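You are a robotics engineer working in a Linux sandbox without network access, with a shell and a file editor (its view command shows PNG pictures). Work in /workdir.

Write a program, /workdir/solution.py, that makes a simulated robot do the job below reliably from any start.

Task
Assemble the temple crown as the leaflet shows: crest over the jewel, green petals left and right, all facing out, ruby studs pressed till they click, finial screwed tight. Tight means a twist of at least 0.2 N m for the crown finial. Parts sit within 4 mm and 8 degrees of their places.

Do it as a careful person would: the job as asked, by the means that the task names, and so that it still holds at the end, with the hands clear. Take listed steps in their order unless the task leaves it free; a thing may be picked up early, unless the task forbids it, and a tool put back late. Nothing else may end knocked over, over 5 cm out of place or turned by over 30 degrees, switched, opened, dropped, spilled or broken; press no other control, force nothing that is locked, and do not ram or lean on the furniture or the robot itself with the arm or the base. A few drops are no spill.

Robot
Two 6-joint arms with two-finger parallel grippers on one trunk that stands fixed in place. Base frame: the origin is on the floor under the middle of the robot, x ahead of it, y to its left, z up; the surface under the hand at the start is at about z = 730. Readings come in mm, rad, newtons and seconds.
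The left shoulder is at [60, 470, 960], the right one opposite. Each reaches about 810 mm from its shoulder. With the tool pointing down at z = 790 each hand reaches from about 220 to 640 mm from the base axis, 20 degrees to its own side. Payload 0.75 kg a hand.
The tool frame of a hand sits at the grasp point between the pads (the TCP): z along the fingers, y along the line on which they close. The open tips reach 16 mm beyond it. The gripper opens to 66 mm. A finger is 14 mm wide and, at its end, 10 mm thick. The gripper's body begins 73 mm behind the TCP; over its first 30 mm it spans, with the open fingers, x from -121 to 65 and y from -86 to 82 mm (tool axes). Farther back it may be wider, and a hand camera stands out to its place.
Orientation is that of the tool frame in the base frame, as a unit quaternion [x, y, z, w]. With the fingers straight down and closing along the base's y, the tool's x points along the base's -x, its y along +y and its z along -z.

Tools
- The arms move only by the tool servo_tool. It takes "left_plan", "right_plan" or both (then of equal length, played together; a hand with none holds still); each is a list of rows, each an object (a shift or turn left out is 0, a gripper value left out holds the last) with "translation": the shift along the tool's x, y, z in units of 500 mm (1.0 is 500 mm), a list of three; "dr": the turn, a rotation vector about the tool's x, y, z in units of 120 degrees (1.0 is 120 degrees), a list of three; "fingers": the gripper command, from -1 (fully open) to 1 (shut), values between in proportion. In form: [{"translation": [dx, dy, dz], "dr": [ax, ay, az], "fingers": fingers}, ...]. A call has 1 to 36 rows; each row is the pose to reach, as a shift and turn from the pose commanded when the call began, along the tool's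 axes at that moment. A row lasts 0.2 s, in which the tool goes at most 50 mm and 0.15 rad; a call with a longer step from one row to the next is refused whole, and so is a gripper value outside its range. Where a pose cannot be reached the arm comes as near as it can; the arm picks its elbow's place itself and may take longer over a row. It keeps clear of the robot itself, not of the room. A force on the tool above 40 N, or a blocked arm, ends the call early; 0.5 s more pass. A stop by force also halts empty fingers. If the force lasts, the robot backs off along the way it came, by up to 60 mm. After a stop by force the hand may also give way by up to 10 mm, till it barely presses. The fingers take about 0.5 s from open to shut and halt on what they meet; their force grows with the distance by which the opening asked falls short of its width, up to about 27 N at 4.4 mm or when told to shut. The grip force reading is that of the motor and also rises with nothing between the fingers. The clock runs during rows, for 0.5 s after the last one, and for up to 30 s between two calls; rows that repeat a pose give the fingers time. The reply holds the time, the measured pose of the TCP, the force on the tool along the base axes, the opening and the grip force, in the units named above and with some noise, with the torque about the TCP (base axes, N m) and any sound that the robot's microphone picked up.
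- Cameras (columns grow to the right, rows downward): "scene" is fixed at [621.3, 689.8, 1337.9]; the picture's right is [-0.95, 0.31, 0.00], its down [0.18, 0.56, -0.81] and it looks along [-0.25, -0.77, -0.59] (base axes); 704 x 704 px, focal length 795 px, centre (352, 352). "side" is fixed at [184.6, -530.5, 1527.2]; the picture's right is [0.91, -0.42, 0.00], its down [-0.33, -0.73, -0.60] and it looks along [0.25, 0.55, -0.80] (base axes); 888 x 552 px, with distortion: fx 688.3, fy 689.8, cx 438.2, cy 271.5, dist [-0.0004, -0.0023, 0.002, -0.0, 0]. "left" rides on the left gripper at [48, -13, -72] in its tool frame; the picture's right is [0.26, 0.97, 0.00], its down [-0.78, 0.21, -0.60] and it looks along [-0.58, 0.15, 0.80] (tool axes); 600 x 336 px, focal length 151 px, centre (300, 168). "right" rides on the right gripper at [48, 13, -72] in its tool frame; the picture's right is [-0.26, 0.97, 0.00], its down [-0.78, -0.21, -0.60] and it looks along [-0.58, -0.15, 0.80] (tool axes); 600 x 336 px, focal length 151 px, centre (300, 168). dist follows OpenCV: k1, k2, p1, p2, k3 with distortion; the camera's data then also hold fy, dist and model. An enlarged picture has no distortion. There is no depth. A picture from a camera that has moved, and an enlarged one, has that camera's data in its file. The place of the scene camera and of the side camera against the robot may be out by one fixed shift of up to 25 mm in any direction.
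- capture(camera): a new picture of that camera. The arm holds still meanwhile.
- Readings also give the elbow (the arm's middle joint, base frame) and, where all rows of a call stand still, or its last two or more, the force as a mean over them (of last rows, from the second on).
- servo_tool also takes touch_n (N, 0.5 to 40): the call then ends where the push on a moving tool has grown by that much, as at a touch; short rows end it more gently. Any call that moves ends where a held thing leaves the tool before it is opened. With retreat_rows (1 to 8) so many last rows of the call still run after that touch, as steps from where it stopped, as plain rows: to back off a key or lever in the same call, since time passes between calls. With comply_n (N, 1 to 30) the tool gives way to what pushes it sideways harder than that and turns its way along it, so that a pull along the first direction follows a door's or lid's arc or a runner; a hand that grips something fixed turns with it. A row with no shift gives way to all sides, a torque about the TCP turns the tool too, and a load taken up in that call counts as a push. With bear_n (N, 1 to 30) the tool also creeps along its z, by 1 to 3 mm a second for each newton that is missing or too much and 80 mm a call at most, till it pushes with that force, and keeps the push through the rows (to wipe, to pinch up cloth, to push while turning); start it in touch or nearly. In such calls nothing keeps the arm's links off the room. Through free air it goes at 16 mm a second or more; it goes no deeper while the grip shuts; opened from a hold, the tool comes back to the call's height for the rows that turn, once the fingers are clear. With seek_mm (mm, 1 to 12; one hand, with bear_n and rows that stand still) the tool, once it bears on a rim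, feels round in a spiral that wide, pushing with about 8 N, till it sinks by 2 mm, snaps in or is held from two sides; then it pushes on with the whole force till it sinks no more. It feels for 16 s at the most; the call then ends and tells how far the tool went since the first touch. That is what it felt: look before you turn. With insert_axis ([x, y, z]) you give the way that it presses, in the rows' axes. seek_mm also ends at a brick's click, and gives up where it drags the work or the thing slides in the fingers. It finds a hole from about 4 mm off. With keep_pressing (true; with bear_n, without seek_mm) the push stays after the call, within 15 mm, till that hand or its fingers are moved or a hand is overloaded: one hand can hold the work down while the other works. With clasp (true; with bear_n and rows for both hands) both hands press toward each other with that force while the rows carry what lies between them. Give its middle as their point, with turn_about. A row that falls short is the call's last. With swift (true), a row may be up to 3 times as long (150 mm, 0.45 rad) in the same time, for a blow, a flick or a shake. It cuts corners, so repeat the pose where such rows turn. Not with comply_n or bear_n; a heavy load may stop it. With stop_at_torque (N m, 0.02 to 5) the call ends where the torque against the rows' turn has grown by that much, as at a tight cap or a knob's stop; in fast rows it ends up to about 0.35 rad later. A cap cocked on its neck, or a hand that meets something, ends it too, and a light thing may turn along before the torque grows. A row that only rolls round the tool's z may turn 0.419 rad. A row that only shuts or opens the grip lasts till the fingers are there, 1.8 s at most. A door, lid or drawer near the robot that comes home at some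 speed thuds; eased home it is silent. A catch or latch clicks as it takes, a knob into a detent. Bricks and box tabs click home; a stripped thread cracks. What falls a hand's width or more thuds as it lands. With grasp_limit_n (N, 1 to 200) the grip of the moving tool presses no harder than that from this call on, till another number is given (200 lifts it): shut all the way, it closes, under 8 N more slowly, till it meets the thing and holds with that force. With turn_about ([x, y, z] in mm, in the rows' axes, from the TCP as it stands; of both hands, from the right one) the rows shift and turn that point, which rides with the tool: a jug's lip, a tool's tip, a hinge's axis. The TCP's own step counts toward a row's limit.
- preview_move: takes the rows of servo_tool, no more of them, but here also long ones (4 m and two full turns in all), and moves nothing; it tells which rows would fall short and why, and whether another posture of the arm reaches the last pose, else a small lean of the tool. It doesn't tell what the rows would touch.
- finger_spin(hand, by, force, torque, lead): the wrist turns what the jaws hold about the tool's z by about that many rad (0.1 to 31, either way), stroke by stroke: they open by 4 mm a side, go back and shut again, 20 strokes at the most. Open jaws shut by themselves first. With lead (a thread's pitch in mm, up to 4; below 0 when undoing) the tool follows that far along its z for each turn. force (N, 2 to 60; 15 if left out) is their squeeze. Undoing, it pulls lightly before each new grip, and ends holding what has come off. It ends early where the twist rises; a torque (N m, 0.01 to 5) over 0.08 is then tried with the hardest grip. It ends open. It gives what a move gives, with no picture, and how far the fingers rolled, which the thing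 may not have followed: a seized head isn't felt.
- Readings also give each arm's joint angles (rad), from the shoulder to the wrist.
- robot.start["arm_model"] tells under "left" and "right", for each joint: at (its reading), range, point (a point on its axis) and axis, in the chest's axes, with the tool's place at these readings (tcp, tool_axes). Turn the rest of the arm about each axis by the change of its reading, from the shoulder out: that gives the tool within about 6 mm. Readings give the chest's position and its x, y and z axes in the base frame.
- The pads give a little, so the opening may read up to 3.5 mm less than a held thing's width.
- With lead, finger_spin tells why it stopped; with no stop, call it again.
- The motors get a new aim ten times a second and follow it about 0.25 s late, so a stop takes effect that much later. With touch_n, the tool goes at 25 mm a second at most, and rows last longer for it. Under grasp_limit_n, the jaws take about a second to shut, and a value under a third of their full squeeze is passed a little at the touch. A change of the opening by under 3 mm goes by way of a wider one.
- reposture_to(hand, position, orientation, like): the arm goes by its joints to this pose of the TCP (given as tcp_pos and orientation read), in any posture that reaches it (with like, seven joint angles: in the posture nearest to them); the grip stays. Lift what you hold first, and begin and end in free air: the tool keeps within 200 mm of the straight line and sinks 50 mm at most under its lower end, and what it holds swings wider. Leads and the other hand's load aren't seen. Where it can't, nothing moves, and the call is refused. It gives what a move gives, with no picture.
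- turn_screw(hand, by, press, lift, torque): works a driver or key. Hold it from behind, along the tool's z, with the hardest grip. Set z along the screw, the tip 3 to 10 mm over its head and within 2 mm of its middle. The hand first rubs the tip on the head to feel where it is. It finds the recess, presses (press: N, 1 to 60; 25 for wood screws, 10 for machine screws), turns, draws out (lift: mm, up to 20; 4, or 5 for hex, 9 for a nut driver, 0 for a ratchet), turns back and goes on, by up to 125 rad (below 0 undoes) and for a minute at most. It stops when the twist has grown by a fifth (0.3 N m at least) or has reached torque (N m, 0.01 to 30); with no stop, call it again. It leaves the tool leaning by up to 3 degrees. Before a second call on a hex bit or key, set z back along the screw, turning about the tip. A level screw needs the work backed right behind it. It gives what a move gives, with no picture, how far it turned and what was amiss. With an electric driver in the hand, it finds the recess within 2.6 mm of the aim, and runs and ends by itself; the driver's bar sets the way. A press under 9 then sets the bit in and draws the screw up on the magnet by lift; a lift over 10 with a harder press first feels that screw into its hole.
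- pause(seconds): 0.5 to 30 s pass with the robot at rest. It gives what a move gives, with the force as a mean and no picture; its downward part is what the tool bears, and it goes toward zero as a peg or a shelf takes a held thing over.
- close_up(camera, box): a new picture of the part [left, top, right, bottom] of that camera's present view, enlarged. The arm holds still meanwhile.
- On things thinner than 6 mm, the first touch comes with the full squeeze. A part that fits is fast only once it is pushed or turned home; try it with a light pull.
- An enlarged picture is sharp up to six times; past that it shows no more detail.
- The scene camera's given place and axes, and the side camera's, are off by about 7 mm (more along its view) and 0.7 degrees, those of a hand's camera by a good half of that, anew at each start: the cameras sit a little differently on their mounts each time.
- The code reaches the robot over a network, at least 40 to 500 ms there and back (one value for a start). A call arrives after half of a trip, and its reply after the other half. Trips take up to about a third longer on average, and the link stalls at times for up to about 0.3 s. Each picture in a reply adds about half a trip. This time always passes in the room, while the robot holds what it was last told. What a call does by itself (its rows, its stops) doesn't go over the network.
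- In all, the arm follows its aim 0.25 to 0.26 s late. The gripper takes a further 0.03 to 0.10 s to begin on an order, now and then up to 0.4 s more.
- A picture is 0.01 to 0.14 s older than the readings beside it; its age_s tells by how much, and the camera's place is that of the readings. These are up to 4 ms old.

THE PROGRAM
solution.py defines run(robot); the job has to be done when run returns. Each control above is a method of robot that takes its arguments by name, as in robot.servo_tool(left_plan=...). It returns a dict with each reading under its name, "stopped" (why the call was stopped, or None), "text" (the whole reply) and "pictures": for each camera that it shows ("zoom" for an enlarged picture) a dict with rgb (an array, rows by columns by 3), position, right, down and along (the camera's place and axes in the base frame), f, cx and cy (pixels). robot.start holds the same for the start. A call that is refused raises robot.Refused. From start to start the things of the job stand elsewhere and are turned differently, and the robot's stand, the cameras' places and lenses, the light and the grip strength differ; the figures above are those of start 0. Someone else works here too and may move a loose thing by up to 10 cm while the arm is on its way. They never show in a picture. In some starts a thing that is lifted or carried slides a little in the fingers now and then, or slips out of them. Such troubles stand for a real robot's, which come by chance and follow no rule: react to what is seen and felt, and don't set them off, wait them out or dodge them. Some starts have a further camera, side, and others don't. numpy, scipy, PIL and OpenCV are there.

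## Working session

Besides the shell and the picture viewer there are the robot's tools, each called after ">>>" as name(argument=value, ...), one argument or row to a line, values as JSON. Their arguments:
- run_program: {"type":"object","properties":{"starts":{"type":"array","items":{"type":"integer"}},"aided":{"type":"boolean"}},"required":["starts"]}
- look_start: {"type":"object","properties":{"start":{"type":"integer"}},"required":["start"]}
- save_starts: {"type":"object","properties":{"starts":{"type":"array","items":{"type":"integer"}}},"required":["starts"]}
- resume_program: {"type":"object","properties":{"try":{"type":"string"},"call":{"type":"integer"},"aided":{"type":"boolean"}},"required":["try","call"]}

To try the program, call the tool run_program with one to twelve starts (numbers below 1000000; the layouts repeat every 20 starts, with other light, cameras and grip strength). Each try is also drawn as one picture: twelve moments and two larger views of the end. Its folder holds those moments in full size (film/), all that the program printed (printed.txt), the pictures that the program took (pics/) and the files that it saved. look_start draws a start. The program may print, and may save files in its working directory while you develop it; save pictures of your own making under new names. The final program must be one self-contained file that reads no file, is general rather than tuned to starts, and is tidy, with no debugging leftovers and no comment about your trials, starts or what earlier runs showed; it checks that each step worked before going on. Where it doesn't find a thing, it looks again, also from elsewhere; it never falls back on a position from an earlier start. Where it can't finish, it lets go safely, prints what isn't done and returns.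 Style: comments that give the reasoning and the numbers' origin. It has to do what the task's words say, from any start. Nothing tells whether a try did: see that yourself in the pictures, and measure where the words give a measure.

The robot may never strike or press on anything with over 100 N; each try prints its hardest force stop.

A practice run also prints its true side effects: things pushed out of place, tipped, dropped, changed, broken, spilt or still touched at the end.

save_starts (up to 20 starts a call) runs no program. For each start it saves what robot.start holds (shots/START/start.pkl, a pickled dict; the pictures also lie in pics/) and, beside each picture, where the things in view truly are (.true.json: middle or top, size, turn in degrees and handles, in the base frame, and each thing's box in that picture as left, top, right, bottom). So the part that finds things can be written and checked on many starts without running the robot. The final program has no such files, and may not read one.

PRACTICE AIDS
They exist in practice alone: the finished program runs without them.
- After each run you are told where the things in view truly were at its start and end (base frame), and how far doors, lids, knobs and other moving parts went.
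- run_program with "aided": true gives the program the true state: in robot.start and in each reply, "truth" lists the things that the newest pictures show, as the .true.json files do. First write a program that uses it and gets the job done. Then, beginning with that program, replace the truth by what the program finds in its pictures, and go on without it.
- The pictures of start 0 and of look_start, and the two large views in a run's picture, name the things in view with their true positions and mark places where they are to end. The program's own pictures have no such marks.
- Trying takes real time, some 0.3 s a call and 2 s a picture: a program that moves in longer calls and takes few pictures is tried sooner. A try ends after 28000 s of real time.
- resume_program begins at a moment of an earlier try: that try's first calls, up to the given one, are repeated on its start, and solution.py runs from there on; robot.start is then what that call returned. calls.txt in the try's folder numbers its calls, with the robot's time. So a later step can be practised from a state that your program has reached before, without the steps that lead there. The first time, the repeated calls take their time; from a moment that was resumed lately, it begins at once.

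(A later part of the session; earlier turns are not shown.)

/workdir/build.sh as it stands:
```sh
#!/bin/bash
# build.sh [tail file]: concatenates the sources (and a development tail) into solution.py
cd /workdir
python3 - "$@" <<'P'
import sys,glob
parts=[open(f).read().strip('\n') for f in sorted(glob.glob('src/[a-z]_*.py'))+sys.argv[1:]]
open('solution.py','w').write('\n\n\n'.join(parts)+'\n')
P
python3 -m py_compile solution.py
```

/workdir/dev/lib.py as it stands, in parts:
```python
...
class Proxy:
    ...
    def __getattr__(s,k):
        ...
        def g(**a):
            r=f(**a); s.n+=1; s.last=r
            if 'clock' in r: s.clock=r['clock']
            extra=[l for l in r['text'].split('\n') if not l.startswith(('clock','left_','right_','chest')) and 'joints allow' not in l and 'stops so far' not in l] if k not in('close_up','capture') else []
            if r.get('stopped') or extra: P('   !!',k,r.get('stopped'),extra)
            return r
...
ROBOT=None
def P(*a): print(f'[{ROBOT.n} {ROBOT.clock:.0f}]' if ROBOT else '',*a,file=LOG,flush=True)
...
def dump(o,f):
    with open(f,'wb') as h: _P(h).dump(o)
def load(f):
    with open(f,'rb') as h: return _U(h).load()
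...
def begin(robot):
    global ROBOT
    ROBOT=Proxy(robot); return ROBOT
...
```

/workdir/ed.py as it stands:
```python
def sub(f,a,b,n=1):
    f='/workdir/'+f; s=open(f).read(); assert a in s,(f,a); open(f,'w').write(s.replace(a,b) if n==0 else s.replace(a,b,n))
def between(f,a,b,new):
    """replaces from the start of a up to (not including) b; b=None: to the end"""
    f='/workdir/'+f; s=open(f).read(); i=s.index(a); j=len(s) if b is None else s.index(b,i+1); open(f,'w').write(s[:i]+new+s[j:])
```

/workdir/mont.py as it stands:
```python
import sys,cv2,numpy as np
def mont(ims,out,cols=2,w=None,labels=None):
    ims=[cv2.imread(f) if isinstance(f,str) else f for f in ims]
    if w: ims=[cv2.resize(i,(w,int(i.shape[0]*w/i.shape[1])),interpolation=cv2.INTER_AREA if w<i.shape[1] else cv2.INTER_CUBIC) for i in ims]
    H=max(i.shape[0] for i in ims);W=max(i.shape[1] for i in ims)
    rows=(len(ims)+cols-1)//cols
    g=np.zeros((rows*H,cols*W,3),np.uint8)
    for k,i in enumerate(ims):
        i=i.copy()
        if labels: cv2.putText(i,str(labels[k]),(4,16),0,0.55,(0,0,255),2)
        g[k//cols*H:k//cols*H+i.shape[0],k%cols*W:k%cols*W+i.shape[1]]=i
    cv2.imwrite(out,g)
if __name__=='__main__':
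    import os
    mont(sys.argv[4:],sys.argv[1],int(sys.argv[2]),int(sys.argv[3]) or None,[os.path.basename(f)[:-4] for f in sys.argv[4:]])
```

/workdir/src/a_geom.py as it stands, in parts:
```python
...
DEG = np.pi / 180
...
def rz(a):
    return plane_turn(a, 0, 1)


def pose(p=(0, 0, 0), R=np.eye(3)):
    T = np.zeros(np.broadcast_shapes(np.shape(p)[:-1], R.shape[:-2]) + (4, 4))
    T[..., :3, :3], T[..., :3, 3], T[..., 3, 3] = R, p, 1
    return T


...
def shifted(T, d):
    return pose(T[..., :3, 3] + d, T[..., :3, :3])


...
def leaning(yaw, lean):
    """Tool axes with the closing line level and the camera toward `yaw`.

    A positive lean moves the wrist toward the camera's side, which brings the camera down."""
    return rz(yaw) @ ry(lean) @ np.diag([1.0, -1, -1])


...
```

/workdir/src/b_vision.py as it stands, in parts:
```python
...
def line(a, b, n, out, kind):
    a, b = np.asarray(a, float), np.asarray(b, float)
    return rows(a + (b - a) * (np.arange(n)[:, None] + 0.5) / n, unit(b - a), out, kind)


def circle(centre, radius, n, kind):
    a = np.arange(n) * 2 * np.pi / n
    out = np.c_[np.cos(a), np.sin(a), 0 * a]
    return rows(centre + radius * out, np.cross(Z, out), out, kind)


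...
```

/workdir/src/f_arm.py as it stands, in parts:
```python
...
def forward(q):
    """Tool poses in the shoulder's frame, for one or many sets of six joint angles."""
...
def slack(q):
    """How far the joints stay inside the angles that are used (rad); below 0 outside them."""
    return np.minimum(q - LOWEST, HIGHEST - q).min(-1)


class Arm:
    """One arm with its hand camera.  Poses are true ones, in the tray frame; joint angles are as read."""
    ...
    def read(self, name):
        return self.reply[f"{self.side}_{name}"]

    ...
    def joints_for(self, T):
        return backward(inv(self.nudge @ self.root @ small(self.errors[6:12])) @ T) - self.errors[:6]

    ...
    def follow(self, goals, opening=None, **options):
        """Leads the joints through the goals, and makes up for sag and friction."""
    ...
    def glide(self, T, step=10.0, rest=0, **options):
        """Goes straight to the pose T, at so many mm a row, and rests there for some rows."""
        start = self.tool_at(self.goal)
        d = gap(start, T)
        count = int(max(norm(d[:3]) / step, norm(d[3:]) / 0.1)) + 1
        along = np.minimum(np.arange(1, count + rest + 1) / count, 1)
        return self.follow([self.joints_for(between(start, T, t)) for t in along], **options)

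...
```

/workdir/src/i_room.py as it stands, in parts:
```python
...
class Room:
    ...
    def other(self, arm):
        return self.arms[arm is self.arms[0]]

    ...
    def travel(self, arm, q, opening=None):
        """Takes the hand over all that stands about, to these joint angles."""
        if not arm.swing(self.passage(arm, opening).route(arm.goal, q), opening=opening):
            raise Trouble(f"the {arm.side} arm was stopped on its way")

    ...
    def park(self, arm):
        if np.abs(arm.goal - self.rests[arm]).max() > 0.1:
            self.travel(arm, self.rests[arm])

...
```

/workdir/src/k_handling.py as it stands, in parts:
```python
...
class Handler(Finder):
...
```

```bash
cd /workdir && cat dev/x5.py | head -40; ls runs/012_start*/ | head -20; cat >> dev/hooks.py <<'E'
TRACE=[]
_send=Arm.send
def send(s,aims,**o):
    q0=s.q.copy(); a0=s.aim.copy(); r=_send(s,aims,**o)
    TRACE.append(dict(n=ROBOT.n,t=ROBOT.clock,side=s.side,a0=a0,q0=q0,aims=np.array(aims),q=s.q.copy(),goal=s.goal.copy(),F=np.array(s.read('wrist_force')),M=np.array(s.read('moment')),w=s.width,ok=r,by=[sys._getframe(k).f_code.co_name for k in (1,2,3)]))
    with open('trace.pkl','ab') as h: pickle.dump(TRACE.pop(),h)
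    return r
Arm.send=send
E
cat > dev/x7.py <<'E'
def run(robot):
    robot=begin(robot); J=Handler(robot); globals()['PLAY']=np.zeros(6)
    L,R=J.arms
    for A,T in ((R,pose([37,37,230],leaning(135*DEG,-30*DEG))),(R,pose([-50,-150,150],leaning(90*DEG,-20*DEG))),(L,pose([0,0,230],leaning(120*DEG,30*DEG)))):
        P(A.side,A.joints_for(T),slack(A.joints_for(T)))
        J.park(J.other(A)); J.travel(A,A.joints_for(T))
        for rep,(step,n,rest) in enumerate([(2,14,0),(2,14,3),(4,7,0)]):
            for sg in (-1,1):
                for i in range(n):
                    T=shifted(T,sg*step*Z); A.glide(T,10,rest)
        for i in range(3):
            for sg in (-1,1):
                T=shifted(T,sg*24*Z); A.glide(T,(2,5,12)[i])
                for k in range(2): A.follow([A.goal])
E
./build.sh dev/lib.py dev/hooks.py dev/x7.py && python3 dev/mock.py 0 && cat /tmp/m_start0/log.txt
```

```text
def raw(A,aims,**o):
    steps=gap(np.eye(4),inv(forward(A.aim))@forward(np.array(aims)))
    plan=[{"translation":(s[:3]/500).tolist(),"dr":(s[3:]/(120*DEG)).tolist(),"fingers":0.5} for s in steps]
    A.take(A.robot.servo_tool(**{A.side+"_plan":plan},**o)); A.aim=A.goal=np.array(aims[-1])
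def run(robot):
    robot=begin(robot); rng=np.random.default_rng(0)
    A=Arm(robot,'right',pose([392,-26,745]))
    q0=A.joints_for(pose([0,-90,215],leaning(-1.0,0.45)))
    A.swing([A.joints_for(pose([0,-150,330],leaning(-1.0,0.45))),q0],opening=16.5); raw(A,[q0])
    D=[]
    def rec(tag): D.append((tag,A.aim.copy(),A.q.copy(),np.delete(A.read('joint angles'),2),A.reply['clock'],A.read('wrist_force'))); pickle.dump(D,open('id.pkl','wb'))
    for i in range(3): raw(A,[q0]); rec('static')
    for i in range(8): raw(A,[q0+(i%2)*1e-4]); rec('tiny')
    for j in range(6):
        q=q0.copy()
        for s in [1]*8+[-1]*12+[1]*4:
            q=q+s*4e-3*np.eye(6)[j]; raw(A,[q]); rec(f'j{j}')
    for i in range(8):
        far=q0+rng.uniform(-1,1,6)*0.04; raw(A,[(far+q0)/2,far]); raw(A,[(far+q0)/2,q0]); rec('plain')
        A.take(robot.pause(seconds=2)); rec('paused')
    for i in range(8):
        far=q0+rng.uniform(-1,1,6)*0.04; raw(A,[(far+q0)/2,far]); raw(A,[(far+q0)/2,q0]+[q0+a*1e-3 for a in (25,25,-20,-20,15,15,-10,-10,5,5,0)]); rec('dither')
    for i in range(8):
        far=q0+rng.uniform(-1,1,6)*0.04; raw(A,[(far+q0)/2,far]); raw(A,[(far+q0)/2,q0]+[q0-a*1e-3 for a in (20,40,30,20,15,10,5,0)]); rec('oneside')
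    for i in range(6):
        far=q0+rng.uniform(-1,1,6)*0.04; raw(A,[(far+q0)/2,far]); raw(A,[(far+q0)/2,q0]+[q0]*8); rec('rest')
runs/012_start0/:
calls.txt
film
film.png
id.pkl
log.txt
pics
printed.txt
solution.py

runs/012_start2/:
calls.txt
film
film.png
id.pkl
log.txt
pics
printed.txt
solution.py
[0 0] right [0.74 1.06 0.2  0.55 1.85 1.7 ] -0.35260444015011927
[1 4]    !! servo_tool None ['']
[2 6]    !! servo_tool None ['']
[3 9]    !! servo_tool None ['']
[4 11]    !! servo_tool None ['']
[5 14]    !! servo_tool None ['']
[6 16]    !! servo_tool None ['']
[7 18]    !! servo_tool None ['']
[8 20]    !! servo_tool None ['']
[9 23]    !! servo_tool None ['']
[10 25]    !! servo_tool None ['']
[11 27]    !! servo_tool None ['']
[12 30]    !! servo_tool None ['']
[13 32]    !! servo_tool None ['']
[14 34]    !! servo_tool None ['']
[15 36]    !! servo_tool None ['']
[16 39]    !! servo_tool None ['']
[17 41]    !! servo_tool None ['']
[18 44]    !! servo_tool None ['']
[19 46]    !! servo_tool None ['']
[20 49]    !! servo_tool None ['']
[21 51]    !! servo_tool None ['']
[22 54]    !! servo_tool None ['']
[23 56]    !! servo_tool None ['']
[24 59]    !! servo_tool None ['']
[25 61]    !! servo_tool None ['']
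[26 64]    !! servo_tool None ['']
[27 66]    !! servo_tool None ['']
[28 69]    !! servo_tool None ['']
[29 71]    !! servo_tool None ['']
[30 74]    !! servo_tool None ['']
[31 77]    !! servo_tool None ['']
[32 80]    !! servo_tool None ['']
[33 82]    !! servo_tool None ['']
[34 85]    !! servo_tool None ['']
[35 88]    !! servo_tool None ['']
[36 91]    !! servo_tool None ['']
[37 94]    !! servo_tool None ['']
[38 97]    !! servo_tool None ['']
[39 100]    !! servo_tool None ['']
[40 103]    !! servo_tool None ['']
[41 106]    !! servo_tool None ['']
[42 109]    !! servo_tool None ['']
[43 112]    !! servo_tool None ['']
[44 114]    !! servo_tool None ['']
[45 117]    !! servo_tool None ['']
[46 120]    !! servo_tool None ['']
[47 124]    !! servo_tool None ['']
[48 127]    !! servo_tool None ['']
[49 130]    !! servo_tool None ['']
[50 133]    !! servo_tool None ['']
[51 136]    !! servo_tool None ['']
[52 139]    !! servo_tool None ['']
[53 142]    !! servo_tool None ['']
[54 145]    !! servo_tool None ['']
[55 148]    !! servo_tool None ['']
[56 151]    !! servo_tool None ['']
[57 154]    !! servo_tool None ['']
[58 158]    !! servo_tool None ['']
[59 160]    !! servo_tool None ['']
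[60 162]    !! servo_tool None ['']
[61 165]    !! servo_tool None ['']
[62 167]    !! servo_tool None ['']
[63 169]    !! servo_tool None ['']
[64 171]    !! servo_tool None ['']
[65 174]    !! servo_tool None ['']
[66 176]    !! servo_tool None ['']
[67 179]    !! servo_tool None ['']
[68 181]    !! servo_tool None ['']
[69 184]    !! servo_tool None ['']
[70 186]    !! servo_tool None ['']
[71 189]    !! servo_tool None ['']
[72 191]    !! servo_tool None ['']
[73 198]    !! servo_tool None ['']
[74 199]    !! servo_tool None ['']
[75 200]    !! servo_tool None ['']
[76 208]    !! servo_tool None ['']
[77 212]    !! servo_tool None ['']
[78 213]    !! servo_tool None ['']
[79 214]    !! servo_tool None ['']
[80 217]    !! servo_tool None ['']
[81 218]    !! servo_tool None ['']
[82 219]    !! servo_tool None ['']
[83 224]    !! servo_tool None ['']
[84 224]    !! servo_tool None ['']
[85 225]    !! servo_tool None ['']
[86 227]    !! servo_tool None ['']
[87 228]    !! servo_tool None ['']
[88 229]    !! servo_tool None ['']
[89 232]    !! servo_tool None ['']
[90 232]    !! servo_tool None ['']
[91 233]    !! servo_tool None ['']
[91 233] right [0.67 0.13 2.03 0.38 0.79 2.  ] 0.4696578256619488
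[92 236]    !! servo_tool None ['']
[93 237]    !! servo_tool None ['']
[94 238]    !! servo_tool None ['']
[95 239]    !! servo_tool None ['']
[96 239]    !! servo_tool None ['']
[97 240]    !! servo_tool None ['']
[98 241]    !! servo_tool None ['']
[99 242]    !! servo_tool None ['']
[100 243]    !! servo_tool None ['']
[101 244]    !! servo_tool None ['']
[102 245]    !! servo_tool None ['']
[103 246]    !! servo_tool None ['']
[104 247]    !! servo_tool None ['']
[105 248]    !! servo_tool None ['']
[106 248]    !! servo_tool None ['']
[107 249]    !! servo_tool None ['']
[108 250]    !! servo_tool None ['']
[109 251]    !! servo_tool None ['']
[110 252]    !! servo_tool None ['']
[111 253]    !! servo_tool None ['']
[112 254]    !! servo_tool None ['']
[113 255]    !! servo_tool None ['']
[114 256]    !! servo_tool None ['']
[115 257]    !! servo_tool None ['']
[116 257]    !! servo_tool None ['']
[117 258]    !! servo_tool None ['']
[118 259]    !! servo_tool None ['']
[119 260]    !! servo_tool None ['']
[120 261]    !! servo_tool None ['']
[121 263]    !! servo_tool None ['']
[122 264]    !! servo_tool None ['']
[123 266]    !! servo_tool None ['']
[124 267]    !! servo_tool None ['']
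[125 269]    !! servo_tool None ['']
[126 270]    !! servo_tool None ['']
[127 272]    !! servo_tool None ['']
[128 273]    !! servo_tool None ['']
[129 275]    !! servo_tool None ['']
[130 276]    !! servo_tool None ['']
[131 278]    !! servo_tool None ['']
[132 279]    !! servo_tool None ['']
[133 281]    !! servo_tool None ['']
[134 282]    !! servo_tool None ['']
[135 284]    !! servo_tool None ['']
[136 285]    !! servo_tool None ['']
[137 287]    !! servo_tool None ['']
[138 288]    !! servo_tool None ['']
[139 290]    !! servo_tool None ['']
[140 291]    !! servo_tool None ['']
[141 293]    !! servo_tool None ['']
[142 294]    !! servo_tool None ['']
[143 296]    !! servo_tool None ['']
[144 297]    !! servo_tool None ['']
[145 299]    !! servo_tool None ['']
[146 300]    !! servo_tool None ['']
[147 302]    !! servo_tool None ['']
[148 303]    !! servo_tool None ['']
[149 304]    !! servo_tool None ['']
[150 305]    !! servo_tool None ['']
[151 306]    !! servo_tool None ['']
[152 307]    !! servo_tool None ['']
[153 308]    !! servo_tool None ['']
[154 308]    !! servo_tool None ['']
[155 309]    !! servo_tool None ['']
[156 310]    !! servo_tool None ['']
[157 311]    !! servo_tool None ['']
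[158 312]    !! servo_tool None ['']
[159 313]    !! servo_tool None ['']
[160 314]    !! servo_tool None ['']
[161 315]    !! servo_tool None ['']
[162 316]    !! servo_tool None ['']
[163 319]    !! servo_tool None ['']
[164 320]    !! servo_tool None ['']
[165 320]    !! servo_tool None ['']
[166 324]    !! servo_tool None ['']
[167 325]    !! servo_tool None ['']
[168 326]    !! servo_tool None ['']
[169 327]    !! servo_tool None ['']
[170 328]    !! servo_tool None ['']
[171 329]    !! servo_tool None ['']
[172 331]    !! servo_tool None ['']
[173 332]    !! servo_tool None ['']
[174 333]    !! servo_tool None ['']
[175 334]    !! servo_tool None ['']
[176 335]    !! servo_tool None ['']
[177 335]    !! servo_tool None ['']
[178 337]    !! servo_tool None ['']
[179 338]    !! servo_tool None ['']
[180 339]    !! servo_tool None ['']
[180 339] left [-0.99  0.54  1.16 -0.04  0.92  0.08] 0.6113261131848676
[181 343]    !! servo_tool None ['']
[182 347]    !! servo_tool None ['']
[183 348]    !! servo_tool None ['']
[184 349]    !! servo_tool None ['']
[185 350]    !! servo_tool None ['']
[186 351]    !! servo_tool None ['']
[187 352]    !! servo_tool None ['']
[188 353]    !! servo_tool None ['']
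[189 353]    !! servo_tool None ['']
[190 354]    !! servo_tool None ['']
[191 355]    !! servo_tool None ['']
[192 356]    !! servo_tool None ['']
[193 357]    !! servo_tool None ['']
[194 358]    !! servo_tool None ['']
[195 359]    !! servo_tool None ['']
[196 360]    !! servo_tool None ['']
[197 361]    !! servo_tool None ['']
[198 362]    !! servo_tool None ['']
[199 362]    !! servo_tool None ['']
[200 363]    !! servo_tool None ['']
[201 364]    !! servo_tool None ['']
[202 365]    !! servo_tool None ['']
[203 366]    !! servo_tool None ['']
[204 367]    !! servo_tool None ['']
[205 368]    !! servo_tool None ['']
[206 369]    !! servo_tool None ['']
[207 370]    !! servo_tool None ['']
[208 371]    !! servo_tool None ['']
[209 371]    !! servo_tool None ['']
[210 372]    !! servo_tool None ['']
[211 374]    !! servo_tool None ['']
[212 375]    !! servo_tool None ['']
[213 377]    !! servo_tool None ['']
[214 378]    !! servo_tool None ['']
[215 380]    !! servo_tool None ['']
[216 381]    !! servo_tool None ['']
[217 383]    !! servo_tool None ['']
[218 384]    !! servo_tool None ['']
[219 386]    !! servo_tool None ['']
[220 387]    !! servo_tool None ['']
[221 389]    !! servo_tool None ['']
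[222 390]    !! servo_tool None ['']
[223 392]    !! servo_tool None ['']
[224 393]    !! servo_tool None ['']
[225 395]    !! servo_tool None ['']
[226 396]    !! servo_tool None ['']
[227 398]    !! servo_tool None ['']
[228 399]    !! servo_tool None ['']
[229 401]    !! servo_tool None ['']
[230 402]    !! servo_tool None ['']
[231 404]    !! servo_tool None ['']
[232 405]    !! servo_tool None ['']
[233 407]    !! servo_tool None ['']
[234 408]    !! servo_tool None ['']
[235 410]    !! servo_tool None ['']
[236 411]    !! servo_tool None ['']
[237 413]    !! servo_tool None ['']
[238 414]    !! servo_tool None ['']
[239 415]    !! servo_tool None ['']
[240 416]    !! servo_tool None ['']
[241 417]    !! servo_tool None ['']
[242 418]    !! servo_tool None ['']
[243 419]    !! servo_tool None ['']
[244 420]    !! servo_tool None ['']
[245 421]    !! servo_tool None ['']
[246 422]    !! servo_tool None ['']
[247 422]    !! servo_tool None ['']
[248 423]    !! servo_tool None ['']
[249 424]    !! servo_tool None ['']
[250 425]    !! servo_tool None ['']
[251 426]    !! servo_tool None ['']
[252 427]    !! servo_tool None ['']
[253 430]    !! servo_tool None ['']
[254 431]    !! servo_tool None ['']
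[255 432]    !! servo_tool None ['']
[256 435]    !! servo_tool None ['']
[257 436]    !! servo_tool None ['']
[258 437]    !! servo_tool None ['']
[259 439]    !! servo_tool None ['']
[260 440]    !! servo_tool None ['']
[261 440]    !! servo_tool None ['']
[262 442]    !! servo_tool None ['']
[263 443]    !! servo_tool None ['']
[264 444]    !! servo_tool None ['']
[265 445]    !! servo_tool None ['']
[266 446]    !! servo_tool None ['']
[267 447]    !! servo_tool None ['']
[268 448]    !! servo_tool None ['']
[269 449]    !! servo_tool None ['']
[270 450]    !! servo_tool None ['']
```

```bash
cd /workdir && python3 - <<'E'
from ed import *
sub('dev/lib.py',"if not l.startswith(","if l and not l.startswith(")
sub('dev/x7.py',"pose([37,37,230],leaning(135*DEG,-30*DEG))","pose([115,-70,130],leaning(60*DEG,-8*DEG))")
E
./build.sh dev/lib.py dev/hooks.py dev/x7.py && python3 dev/mock.py 0 && head -5 /tmp/m_start0/log.txt
```

```text
[0 0] right [0.67 0.76 1.02 0.05 1.23 2.76] 0.14101213402722035
[90 111] right [0.67 0.13 2.03 0.38 0.79 2.  ] 0.4696578256619488
[179 216] left [-0.99  0.54  1.16 -0.04  0.92  0.08] 0.6113261131848676
```

>>> run_program(
  starts=[0,2],
  aided=true,
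)

```text
start 0: the program ran to its end; ended at 300 s after 269 calls; force stops 0; side effects: none; picture: runs/014_start0/film.png
truly, at the start (base frame, mm): red petal middle [342.0, -176.0, 780.0], turned -90.0 degrees; green petal middle [342.0, -246.0, 780.0], turned -90.0 degrees; red petal middle [342.0, -316.0, 780.0], turned -90.0 degrees; red petal middle [412.0, -176.0, 780.0], turned -90.0 degrees; red petal middle [412.0, -246.0, 780.0], turned -90.0 degrees; green petal middle [412.0, -316.0, 780.0], turned -90.0 degrees; gold crest middle [492.0, -186.0, 791.0], turned -90.0 degrees; halo middle [567.0, -301.0, 828.0], turned -90.0 degrees; wide tier middle [447.0, 105.0, 773.0], turned -7.0 degrees; round tier middle [314.0, 336.0, 761.0], turned 153.0 degrees; beaded ring middle [535.0, 222.0, 751.0], turned 102.0 degrees; small tier middle [493.0, 327.0, 758.0], turned 6.0 degrees; ruby stud middle [522.0, 24.0, 760.0], turned -90.0 degrees; ruby stud middle [522.0, -26.0, 760.0], turned -90.0 degrees; ruby stud middle [522.0, -76.0, 760.0], turned -90.0 degrees; ruby stud middle [572.0, 24.0, 760.0], turned -90.0 degrees
truly, at the end (base frame, mm): red petal middle [342.0, -176.0, 780.0], turned -90.0 degrees; green petal middle [342.0, -246.0, 780.0], turned -90.0 degrees; red petal middle [342.0, -316.0, 780.0], turned -90.0 degrees; red petal middle [412.0, -176.0, 780.0], turned -90.0 degrees; red petal middle [412.0, -246.0, 780.0], turned -90.0 degrees; green petal middle [412.0, -316.0, 780.0], turned -90.0 degrees; gold crest middle [492.0, -186.0, 791.0], turned -90.0 degrees; halo middle [567.0, -301.0, 828.0], turned -90.0 degrees; wide tier middle [447.0, 105.0, 773.0], turned -7.0 degrees; round tier middle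 [314.0, 336.0, 761.0], turned 153.0 degrees; beaded ring middle [535.0, 222.0, 751.0], turned 102.0 degrees; small tier middle [493.0, 327.0, 758.0], turned 6.0 degrees; ruby stud middle [522.0, 24.0, 760.0], turned -90.0 degrees; ruby stud middle [522.0, -26.0, 760.0], turned -90.0 degrees; ruby stud middle [522.0, -76.0, 760.0], turned -90.0 degrees; ruby stud middle [572.0, 24.0, 760.0], turned -90.0 degrees

start 2: the program ran to its end; ended at 366 s after 269 calls; force stops 0; side effects: none; picture: runs/014_start2/film.png
truly, at the start (base frame, mm): red petal middle [342.0, -176.0, 780.0], turned -90.0 degrees; green petal middle [342.0, -246.0, 780.0], turned -90.0 degrees; red petal middle [342.0, -316.0, 780.0], turned -90.0 degrees; red petal middle [412.0, -176.0, 780.0], turned -90.0 degrees; red petal middle [412.0, -246.0, 780.0], turned -90.0 degrees; green petal middle [412.0, -316.0, 780.0], turned -90.0 degrees; gold crest middle [492.0, -186.0, 791.0], turned -90.0 degrees; halo middle [567.0, -301.0, 828.0], turned -90.0 degrees; wide tier middle [405.0, 122.0, 773.0], turned 178.0 degrees; round tier middle [370.0, 220.0, 761.0], turned 70.0 degrees; beaded ring middle [596.0, 191.0, 751.0], turned 0.0 degrees; small tier middle [411.0, 414.0, 743.0], turned 132.0 degrees; ruby stud middle [522.0, 24.0, 760.0], turned -90.0 degrees; ruby stud middle [522.0, -26.0, 760.0], turned -90.0 degrees; ruby stud middle [522.0, -76.0, 760.0], turned -90.0 degrees; ruby stud middle [572.0, 24.0, 760.0], turned -90.0 degrees
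truly, at the end (base frame, mm): red petal middle [342.0, -176.0, 780.0], turned -90.0 degrees; green petal middle [342.0, -246.0, 780.0], turned -90.0 degrees; red petal middle [342.0, -316.0, 780.0], turned -90.0 degrees; red petal middle [412.0, -176.0, 780.0], turned -90.0 degrees; red petal middle [412.0, -246.0, 780.0], turned -90.0 degrees; green petal middle [412.0, -316.0, 780.0], turned -90.0 degrees; gold crest middle [492.0, -186.0, 791.0], turned -90.0 degrees; halo middle [567.0, -301.0, 828.0], turned -90.0 degrees; wide tier middle [405.0, 122.0, 773.0], turned 178.0 degrees; round tier middle [370.0, 220.0, 761.0], turned 70.0 degrees; beaded ring middle [596.0, 191.0, 751.0], turned 0.0 degrees; small tier middle [411.0, 414.0, 743.0], turned 132.0 degrees; ruby stud middle [522.0, 24.0, 760.0], turned -90.0 degrees; ruby stud middle [522.0, -26.0, 760.0], turned -90.0 degrees; ruby stud middle [522.0, -76.0, 760.0], turned -90.0 degrees; ruby stud middle [572.0, 24.0, 760.0], turned -90.0 degrees
```

```bash
cd /workdir && cat >> dev/off.py <<'E'
def trace(run):
    out=[]
    with open(f'/workdir/runs/{run}/trace.pkl','rb') as h:
        while True:
            try: out.append(pickle.load(h))
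            except EOFError: return out
def plot(series,size=(1700,150),lim=None,labels=()):
    """series: list of panels; each a list of (y array, colour)"""
    ims=[]
    for k,panel in enumerate(series):
        im=np.full((size[1],size[0],3),255,np.uint8); lo=min(np.min(y) for y,c in panel); hi=max(np.max(y) for y,c in panel)
        if lim: lo,hi=lim[k] if isinstance(lim,list) else lim
        f=lambda v:(size[1]-5-(v-lo)/(hi-lo+1e-9)*(size[1]-10))
        for g in range(int(lo//5*5),int(hi)+1,5): cv2.line(im,(0,int(f(g))),(size[0],int(f(g))),(120,)*3 if g==0 else (225,)*3)
        for y,c in panel:
            pts=np.c_[np.linspace(5,size[0]-5,len(y)),f(np.asarray(y))].astype(np.int32); cv2.polylines(im,[pts],False,c,1,cv2.LINE_AA)
            for p in pts: cv2.circle(im,tuple(map(int,p)),2,c,-1)
        cv2.putText(im,f'{labels[k] if labels else k} {lo:.0f}..{hi:.0f}',(5,14),0,0.5,(0,0,0)); cv2.rectangle(im,(0,0),(size[0]-1,size[1]-1),(0,0,0)); ims.append(im)
    cv2.imwrite('/workdir/v/a.png',np.vstack(ims))
E
cat > t10.py <<'E'
exec(open('dev/off.py').read())
S=[]
for r in ('014_start0','014_start2'):
    T=[t for t in trace(r) if 'swing' not in t['by']]
    S.append((np.array([t['aims'][-1]-t['q'] for t in T])*1e3,np.array([t['aims'][-1]-t['a0'] for t in T])*1e3))
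plot([[(np.sign(S[0][1][:,j].round(1))*3,(150,220,150)),(S[0][0][:,j],(255,0,0)),(S[1][0][:,j],(0,0,255))] for j in range(6)],size=(1800,190))
E
python3 t10.py
```

```text
(no output)
```

View /workdir/v/a.png

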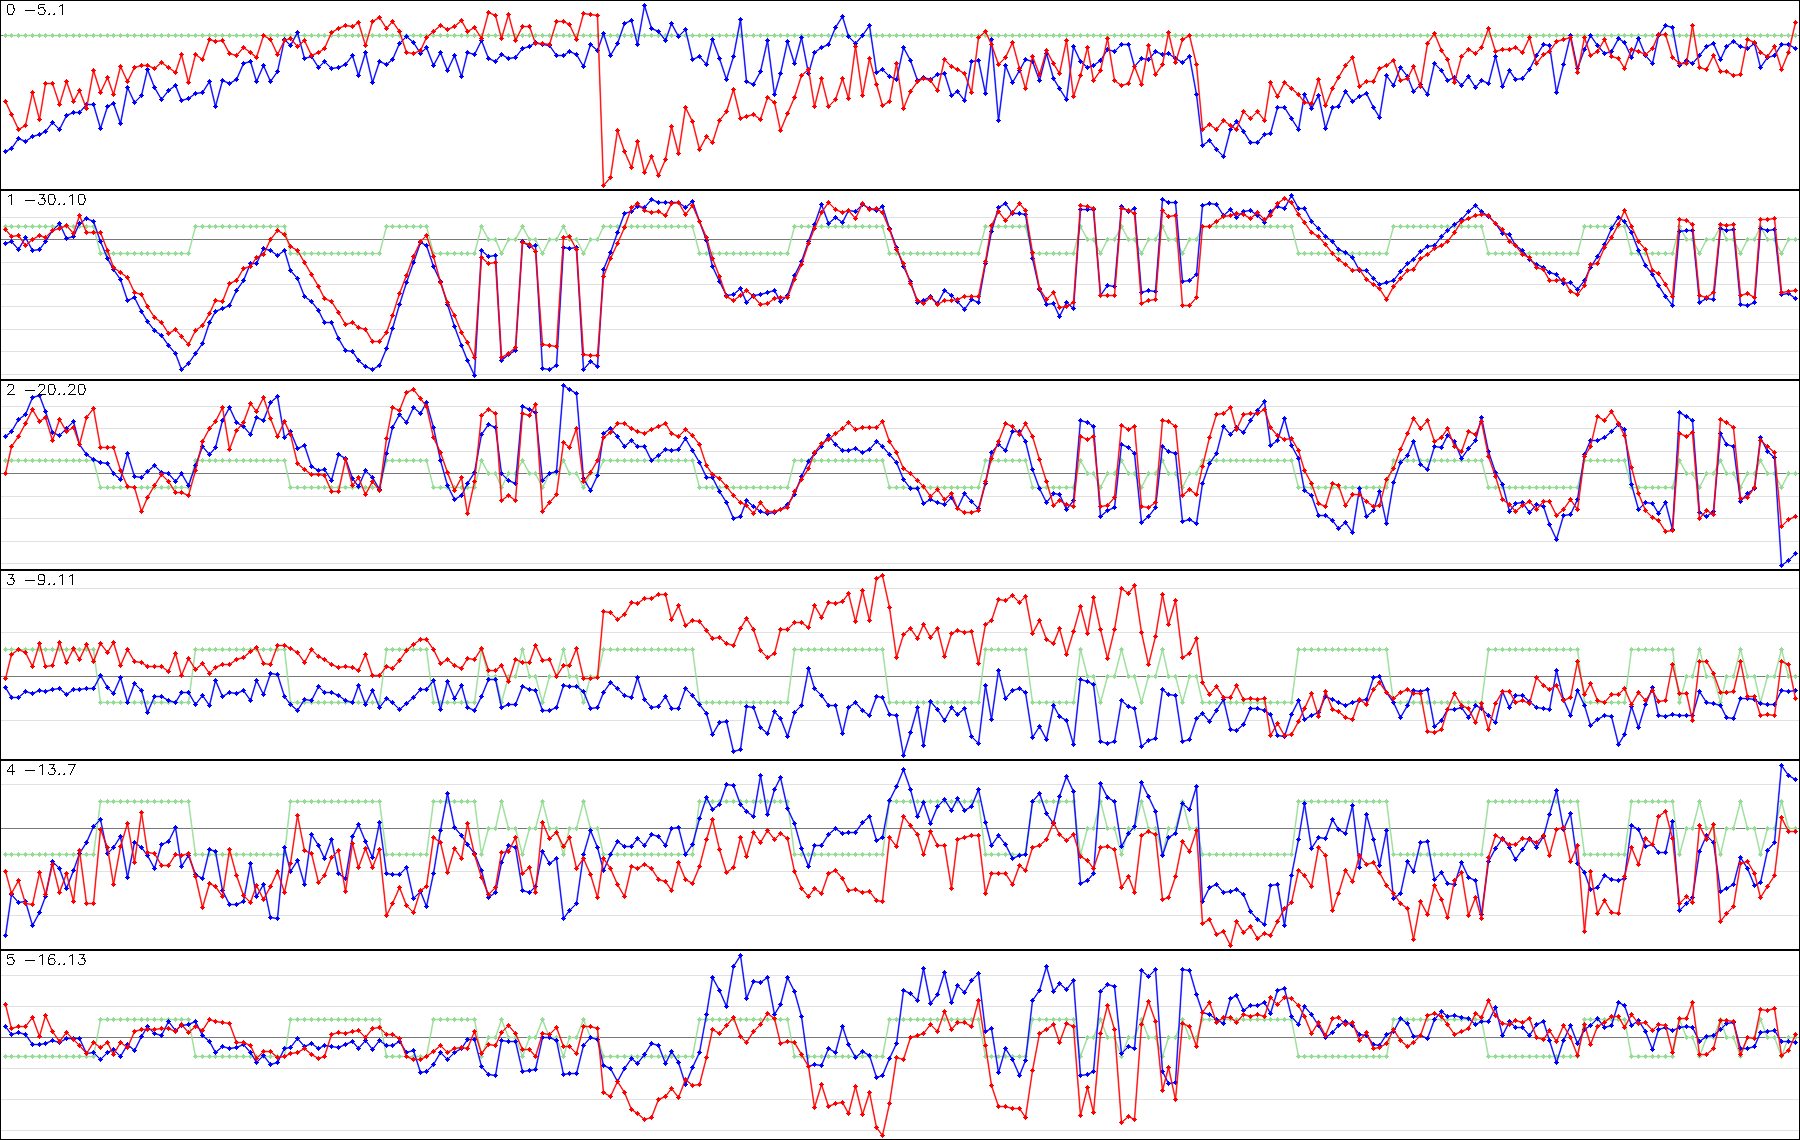

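```bash
cd /workdir && cat > t11.py <<'E'
exec(open('dev/off.py').read())
np.set_printoptions(precision=1)
D=pickle.load(open('runs/012_start0/id.pkl','rb'))
for d in D[:11]+D[35:47]: print(d[0],(d[1]-d[2])*1e3,(d[1]-d[3])*1e3,forward(d[2])[:3,3]-forward(d[1])[:3,3],forward(d[3])[:3,3]-forward(d[1])[:3,3])
E
python3 t11.py; cat > t10.py <<'E'
exec(open('dev/off.py').read())
S=[]
for r in ('014_start0','014_start2'):
    T=[t for t in trace(r) if 'swing' not in t['by']]
    d=np.array([rz(-t['q'][0])@(forward(t['q'])[:3,3]-forward(t['aims'][-1])[:3,3]) for t in T])
    S.append((d,np.array([(forward(t['aims'][-1])[2,3]-forward(t['a0'])[2,3]) for t in T])))
plot([[(np.sign(S[0][1].round(1))*3,(150,220,150)),(S[0][0][:,j],(255,0,0)),(S[1][0][:,j],(0,0,255))] for j in range(3)],size=(1800,230),labels=['radial','side','z'])
E
python3 t10.py
```

```text
static [ 4.6 -3.4  3.4 -1.9 -6.6 -0.9] [ 3.8 -5.2  6.2 -1.5 -7.5 -2.6] [ 1.  -1.4 -0.4] [ 1.2 -0.9 -0.5]
static [ 4.5 -3.2  2.8 -2.  -6.1 -0.8] [ 3.8 -5.2  6.2 -1.5 -7.5 -2.6] [ 0.9 -1.4 -0.5] [ 1.2 -0.9 -0.5]
static [ 4.5 -3.2  2.8 -2.  -6.1 -0.8] [ 3.8 -5.2  6.2 -1.5 -7.5 -2.6] [ 0.9 -1.4 -0.5] [ 1.2 -0.9 -0.5]
tiny [ 4.5 -3.2  2.8 -2.  -6.1 -0.8] [ 3.8 -5.2  6.2 -1.5 -7.5 -2.6] [ 0.9 -1.4 -0.5] [ 1.2 -0.9 -0.5]
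tiny [ 4.6 -3.1  2.9 -1.9 -6.  -0.7] [ 3.9 -5.1  6.3 -1.4 -7.4 -2.5] [ 1.  -1.4 -0.4] [ 1.2 -0.9 -0.4]
tiny [ 4.3 -3.   2.1 -2.  -5.6 -0.7] [ 3.8 -5.2  6.2 -1.5 -7.5 -2.6] [ 0.8 -1.4 -0.6] [ 1.2 -0.9 -0.5]
tiny [ 4.5 -3.6  3.4 -1.9 -6.  -0.7] [ 3.9 -5.1  4.3 -1.4 -7.4 -2.5] [ 1.1 -1.3 -0.5] [ 0.8 -1.2 -1. ]
tiny [ 4.4 -3.7  3.3 -2.  -6.1 -0.8] [ 3.8 -5.2  4.2 -1.5 -5.5 -2.6] [ 1.  -1.3 -0.6] [ 1.1 -1.  -1.1]
tiny [ 4.3 -3.9  3.5 -1.9 -5.8 -0.8] [ 3.9 -5.1  4.3 -1.4 -5.4 -2.5] [ 1.1 -1.2 -0.6] [ 1.2 -1.  -1. ]
tiny [ 4.1 -3.7  3.  -2.  -5.7 -1. ] [ 3.8 -5.2  4.2 -1.5 -7.5 -2.6] [ 0.9 -1.2 -0.7] [ 0.8 -1.2 -1. ]
tiny [ 4.2 -3.6  3.1 -1.9 -5.6 -0.9] [ 3.9 -5.1  4.3 -1.4 -7.4 -2.5] [ 1.  -1.2 -0.6] [ 0.8 -1.2 -1. ]
j1 [ 4.5 -0.9  5.4 -2.7 -4.9 -2.3] [ 3.8 -2.2  8.2 -1.5 -5.5 -0.6] [ 1.6 -0.8  1.4] [ 1.9 -0.4  1.6]
j1 [ 5.2  1.8  2.7 -4.4  0.7 -1.8] [ 3.8  1.8  2.2 -1.5  1.5 -0.6] [ 2.1 -0.6  2. ] [ 1.9 -0.5  1.7]
j1 [ 4.9  2.   2.3 -3.9 -8.9 -1.7] [ 3.8 -0.2  4.2 -1.5 -9.5 -0.6] [ 0.3 -1.6  2. ] [ 0.4 -1.4  1.4]
j1 [ 4.5  1.5  3.4 -2.3 -9.  -1.6] [ 3.8  0.8  4.2 -1.5 -9.5 -0.6] [ 0.5 -1.6  1.9] [ 0.4 -1.4  1.8]
j1 [ 4.1  3.   4.8 -3.2 -5.8 -2.6] [ 3.8  2.8  4.2 -1.5 -3.5 -0.6] [ 1.2 -0.7  3.2] [ 1.5 -0.7  2.7]
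j1 [ 3.7  0.4  4.5  2.3 -5.3 -1.8] [ 2.8 -0.2  4.2  1.5 -3.5 -0.6] [ 1.5 -1.4  1.4] [ 1.4 -0.9  1.1]
j1 [ 3.3  4.1  3.6  2.8 -1.3 -1.1] [ 2.8  1.8  4.2  1.5 -0.5 -0.6] [ 2.  -1.1  2.8] [ 1.9 -0.6  2. ]
j1 [ 2.7  2.5  2.9  0.6 -0.2 -2.2] [ 2.8  0.8  4.2  1.5 -0.5 -0.6] [ 1.6 -0.6  2. ] [ 1.9 -0.6  1.5]
j1 [ 1.8 -2.9  4.   1.7 -6.  -2.8] [ 2.8 -3.2  6.2  1.5 -7.5 -2.6] [ 0.6 -0.9 -0.3] [ 1.1 -1.   0.2]
j1 [ 2.2 -6.6  3.4 -1.1 -5.2 -1.5] [ 2.8 -9.2  6.2 -0.5 -7.5 -2.6] [ 0.4 -0.6 -2. ] [ 0.8 -0.7 -2.5]
j1 [  2.  -10.4   3.2   0.8  -3.8  -3.7] [  2.8 -13.2   6.2   1.5  -5.5  -2.6] [ 0.7 -0.7 -4. ] [ 1.3 -0.9 -4.5]
j1 [  1.6 -13.7   2.4   1.7  -1.4  -1. ] [  2.8 -15.2   6.2   1.5  -3.5  -2.6] [ 0.8 -0.7 -6. ] [ 1.7 -0.7 -5.5]
```

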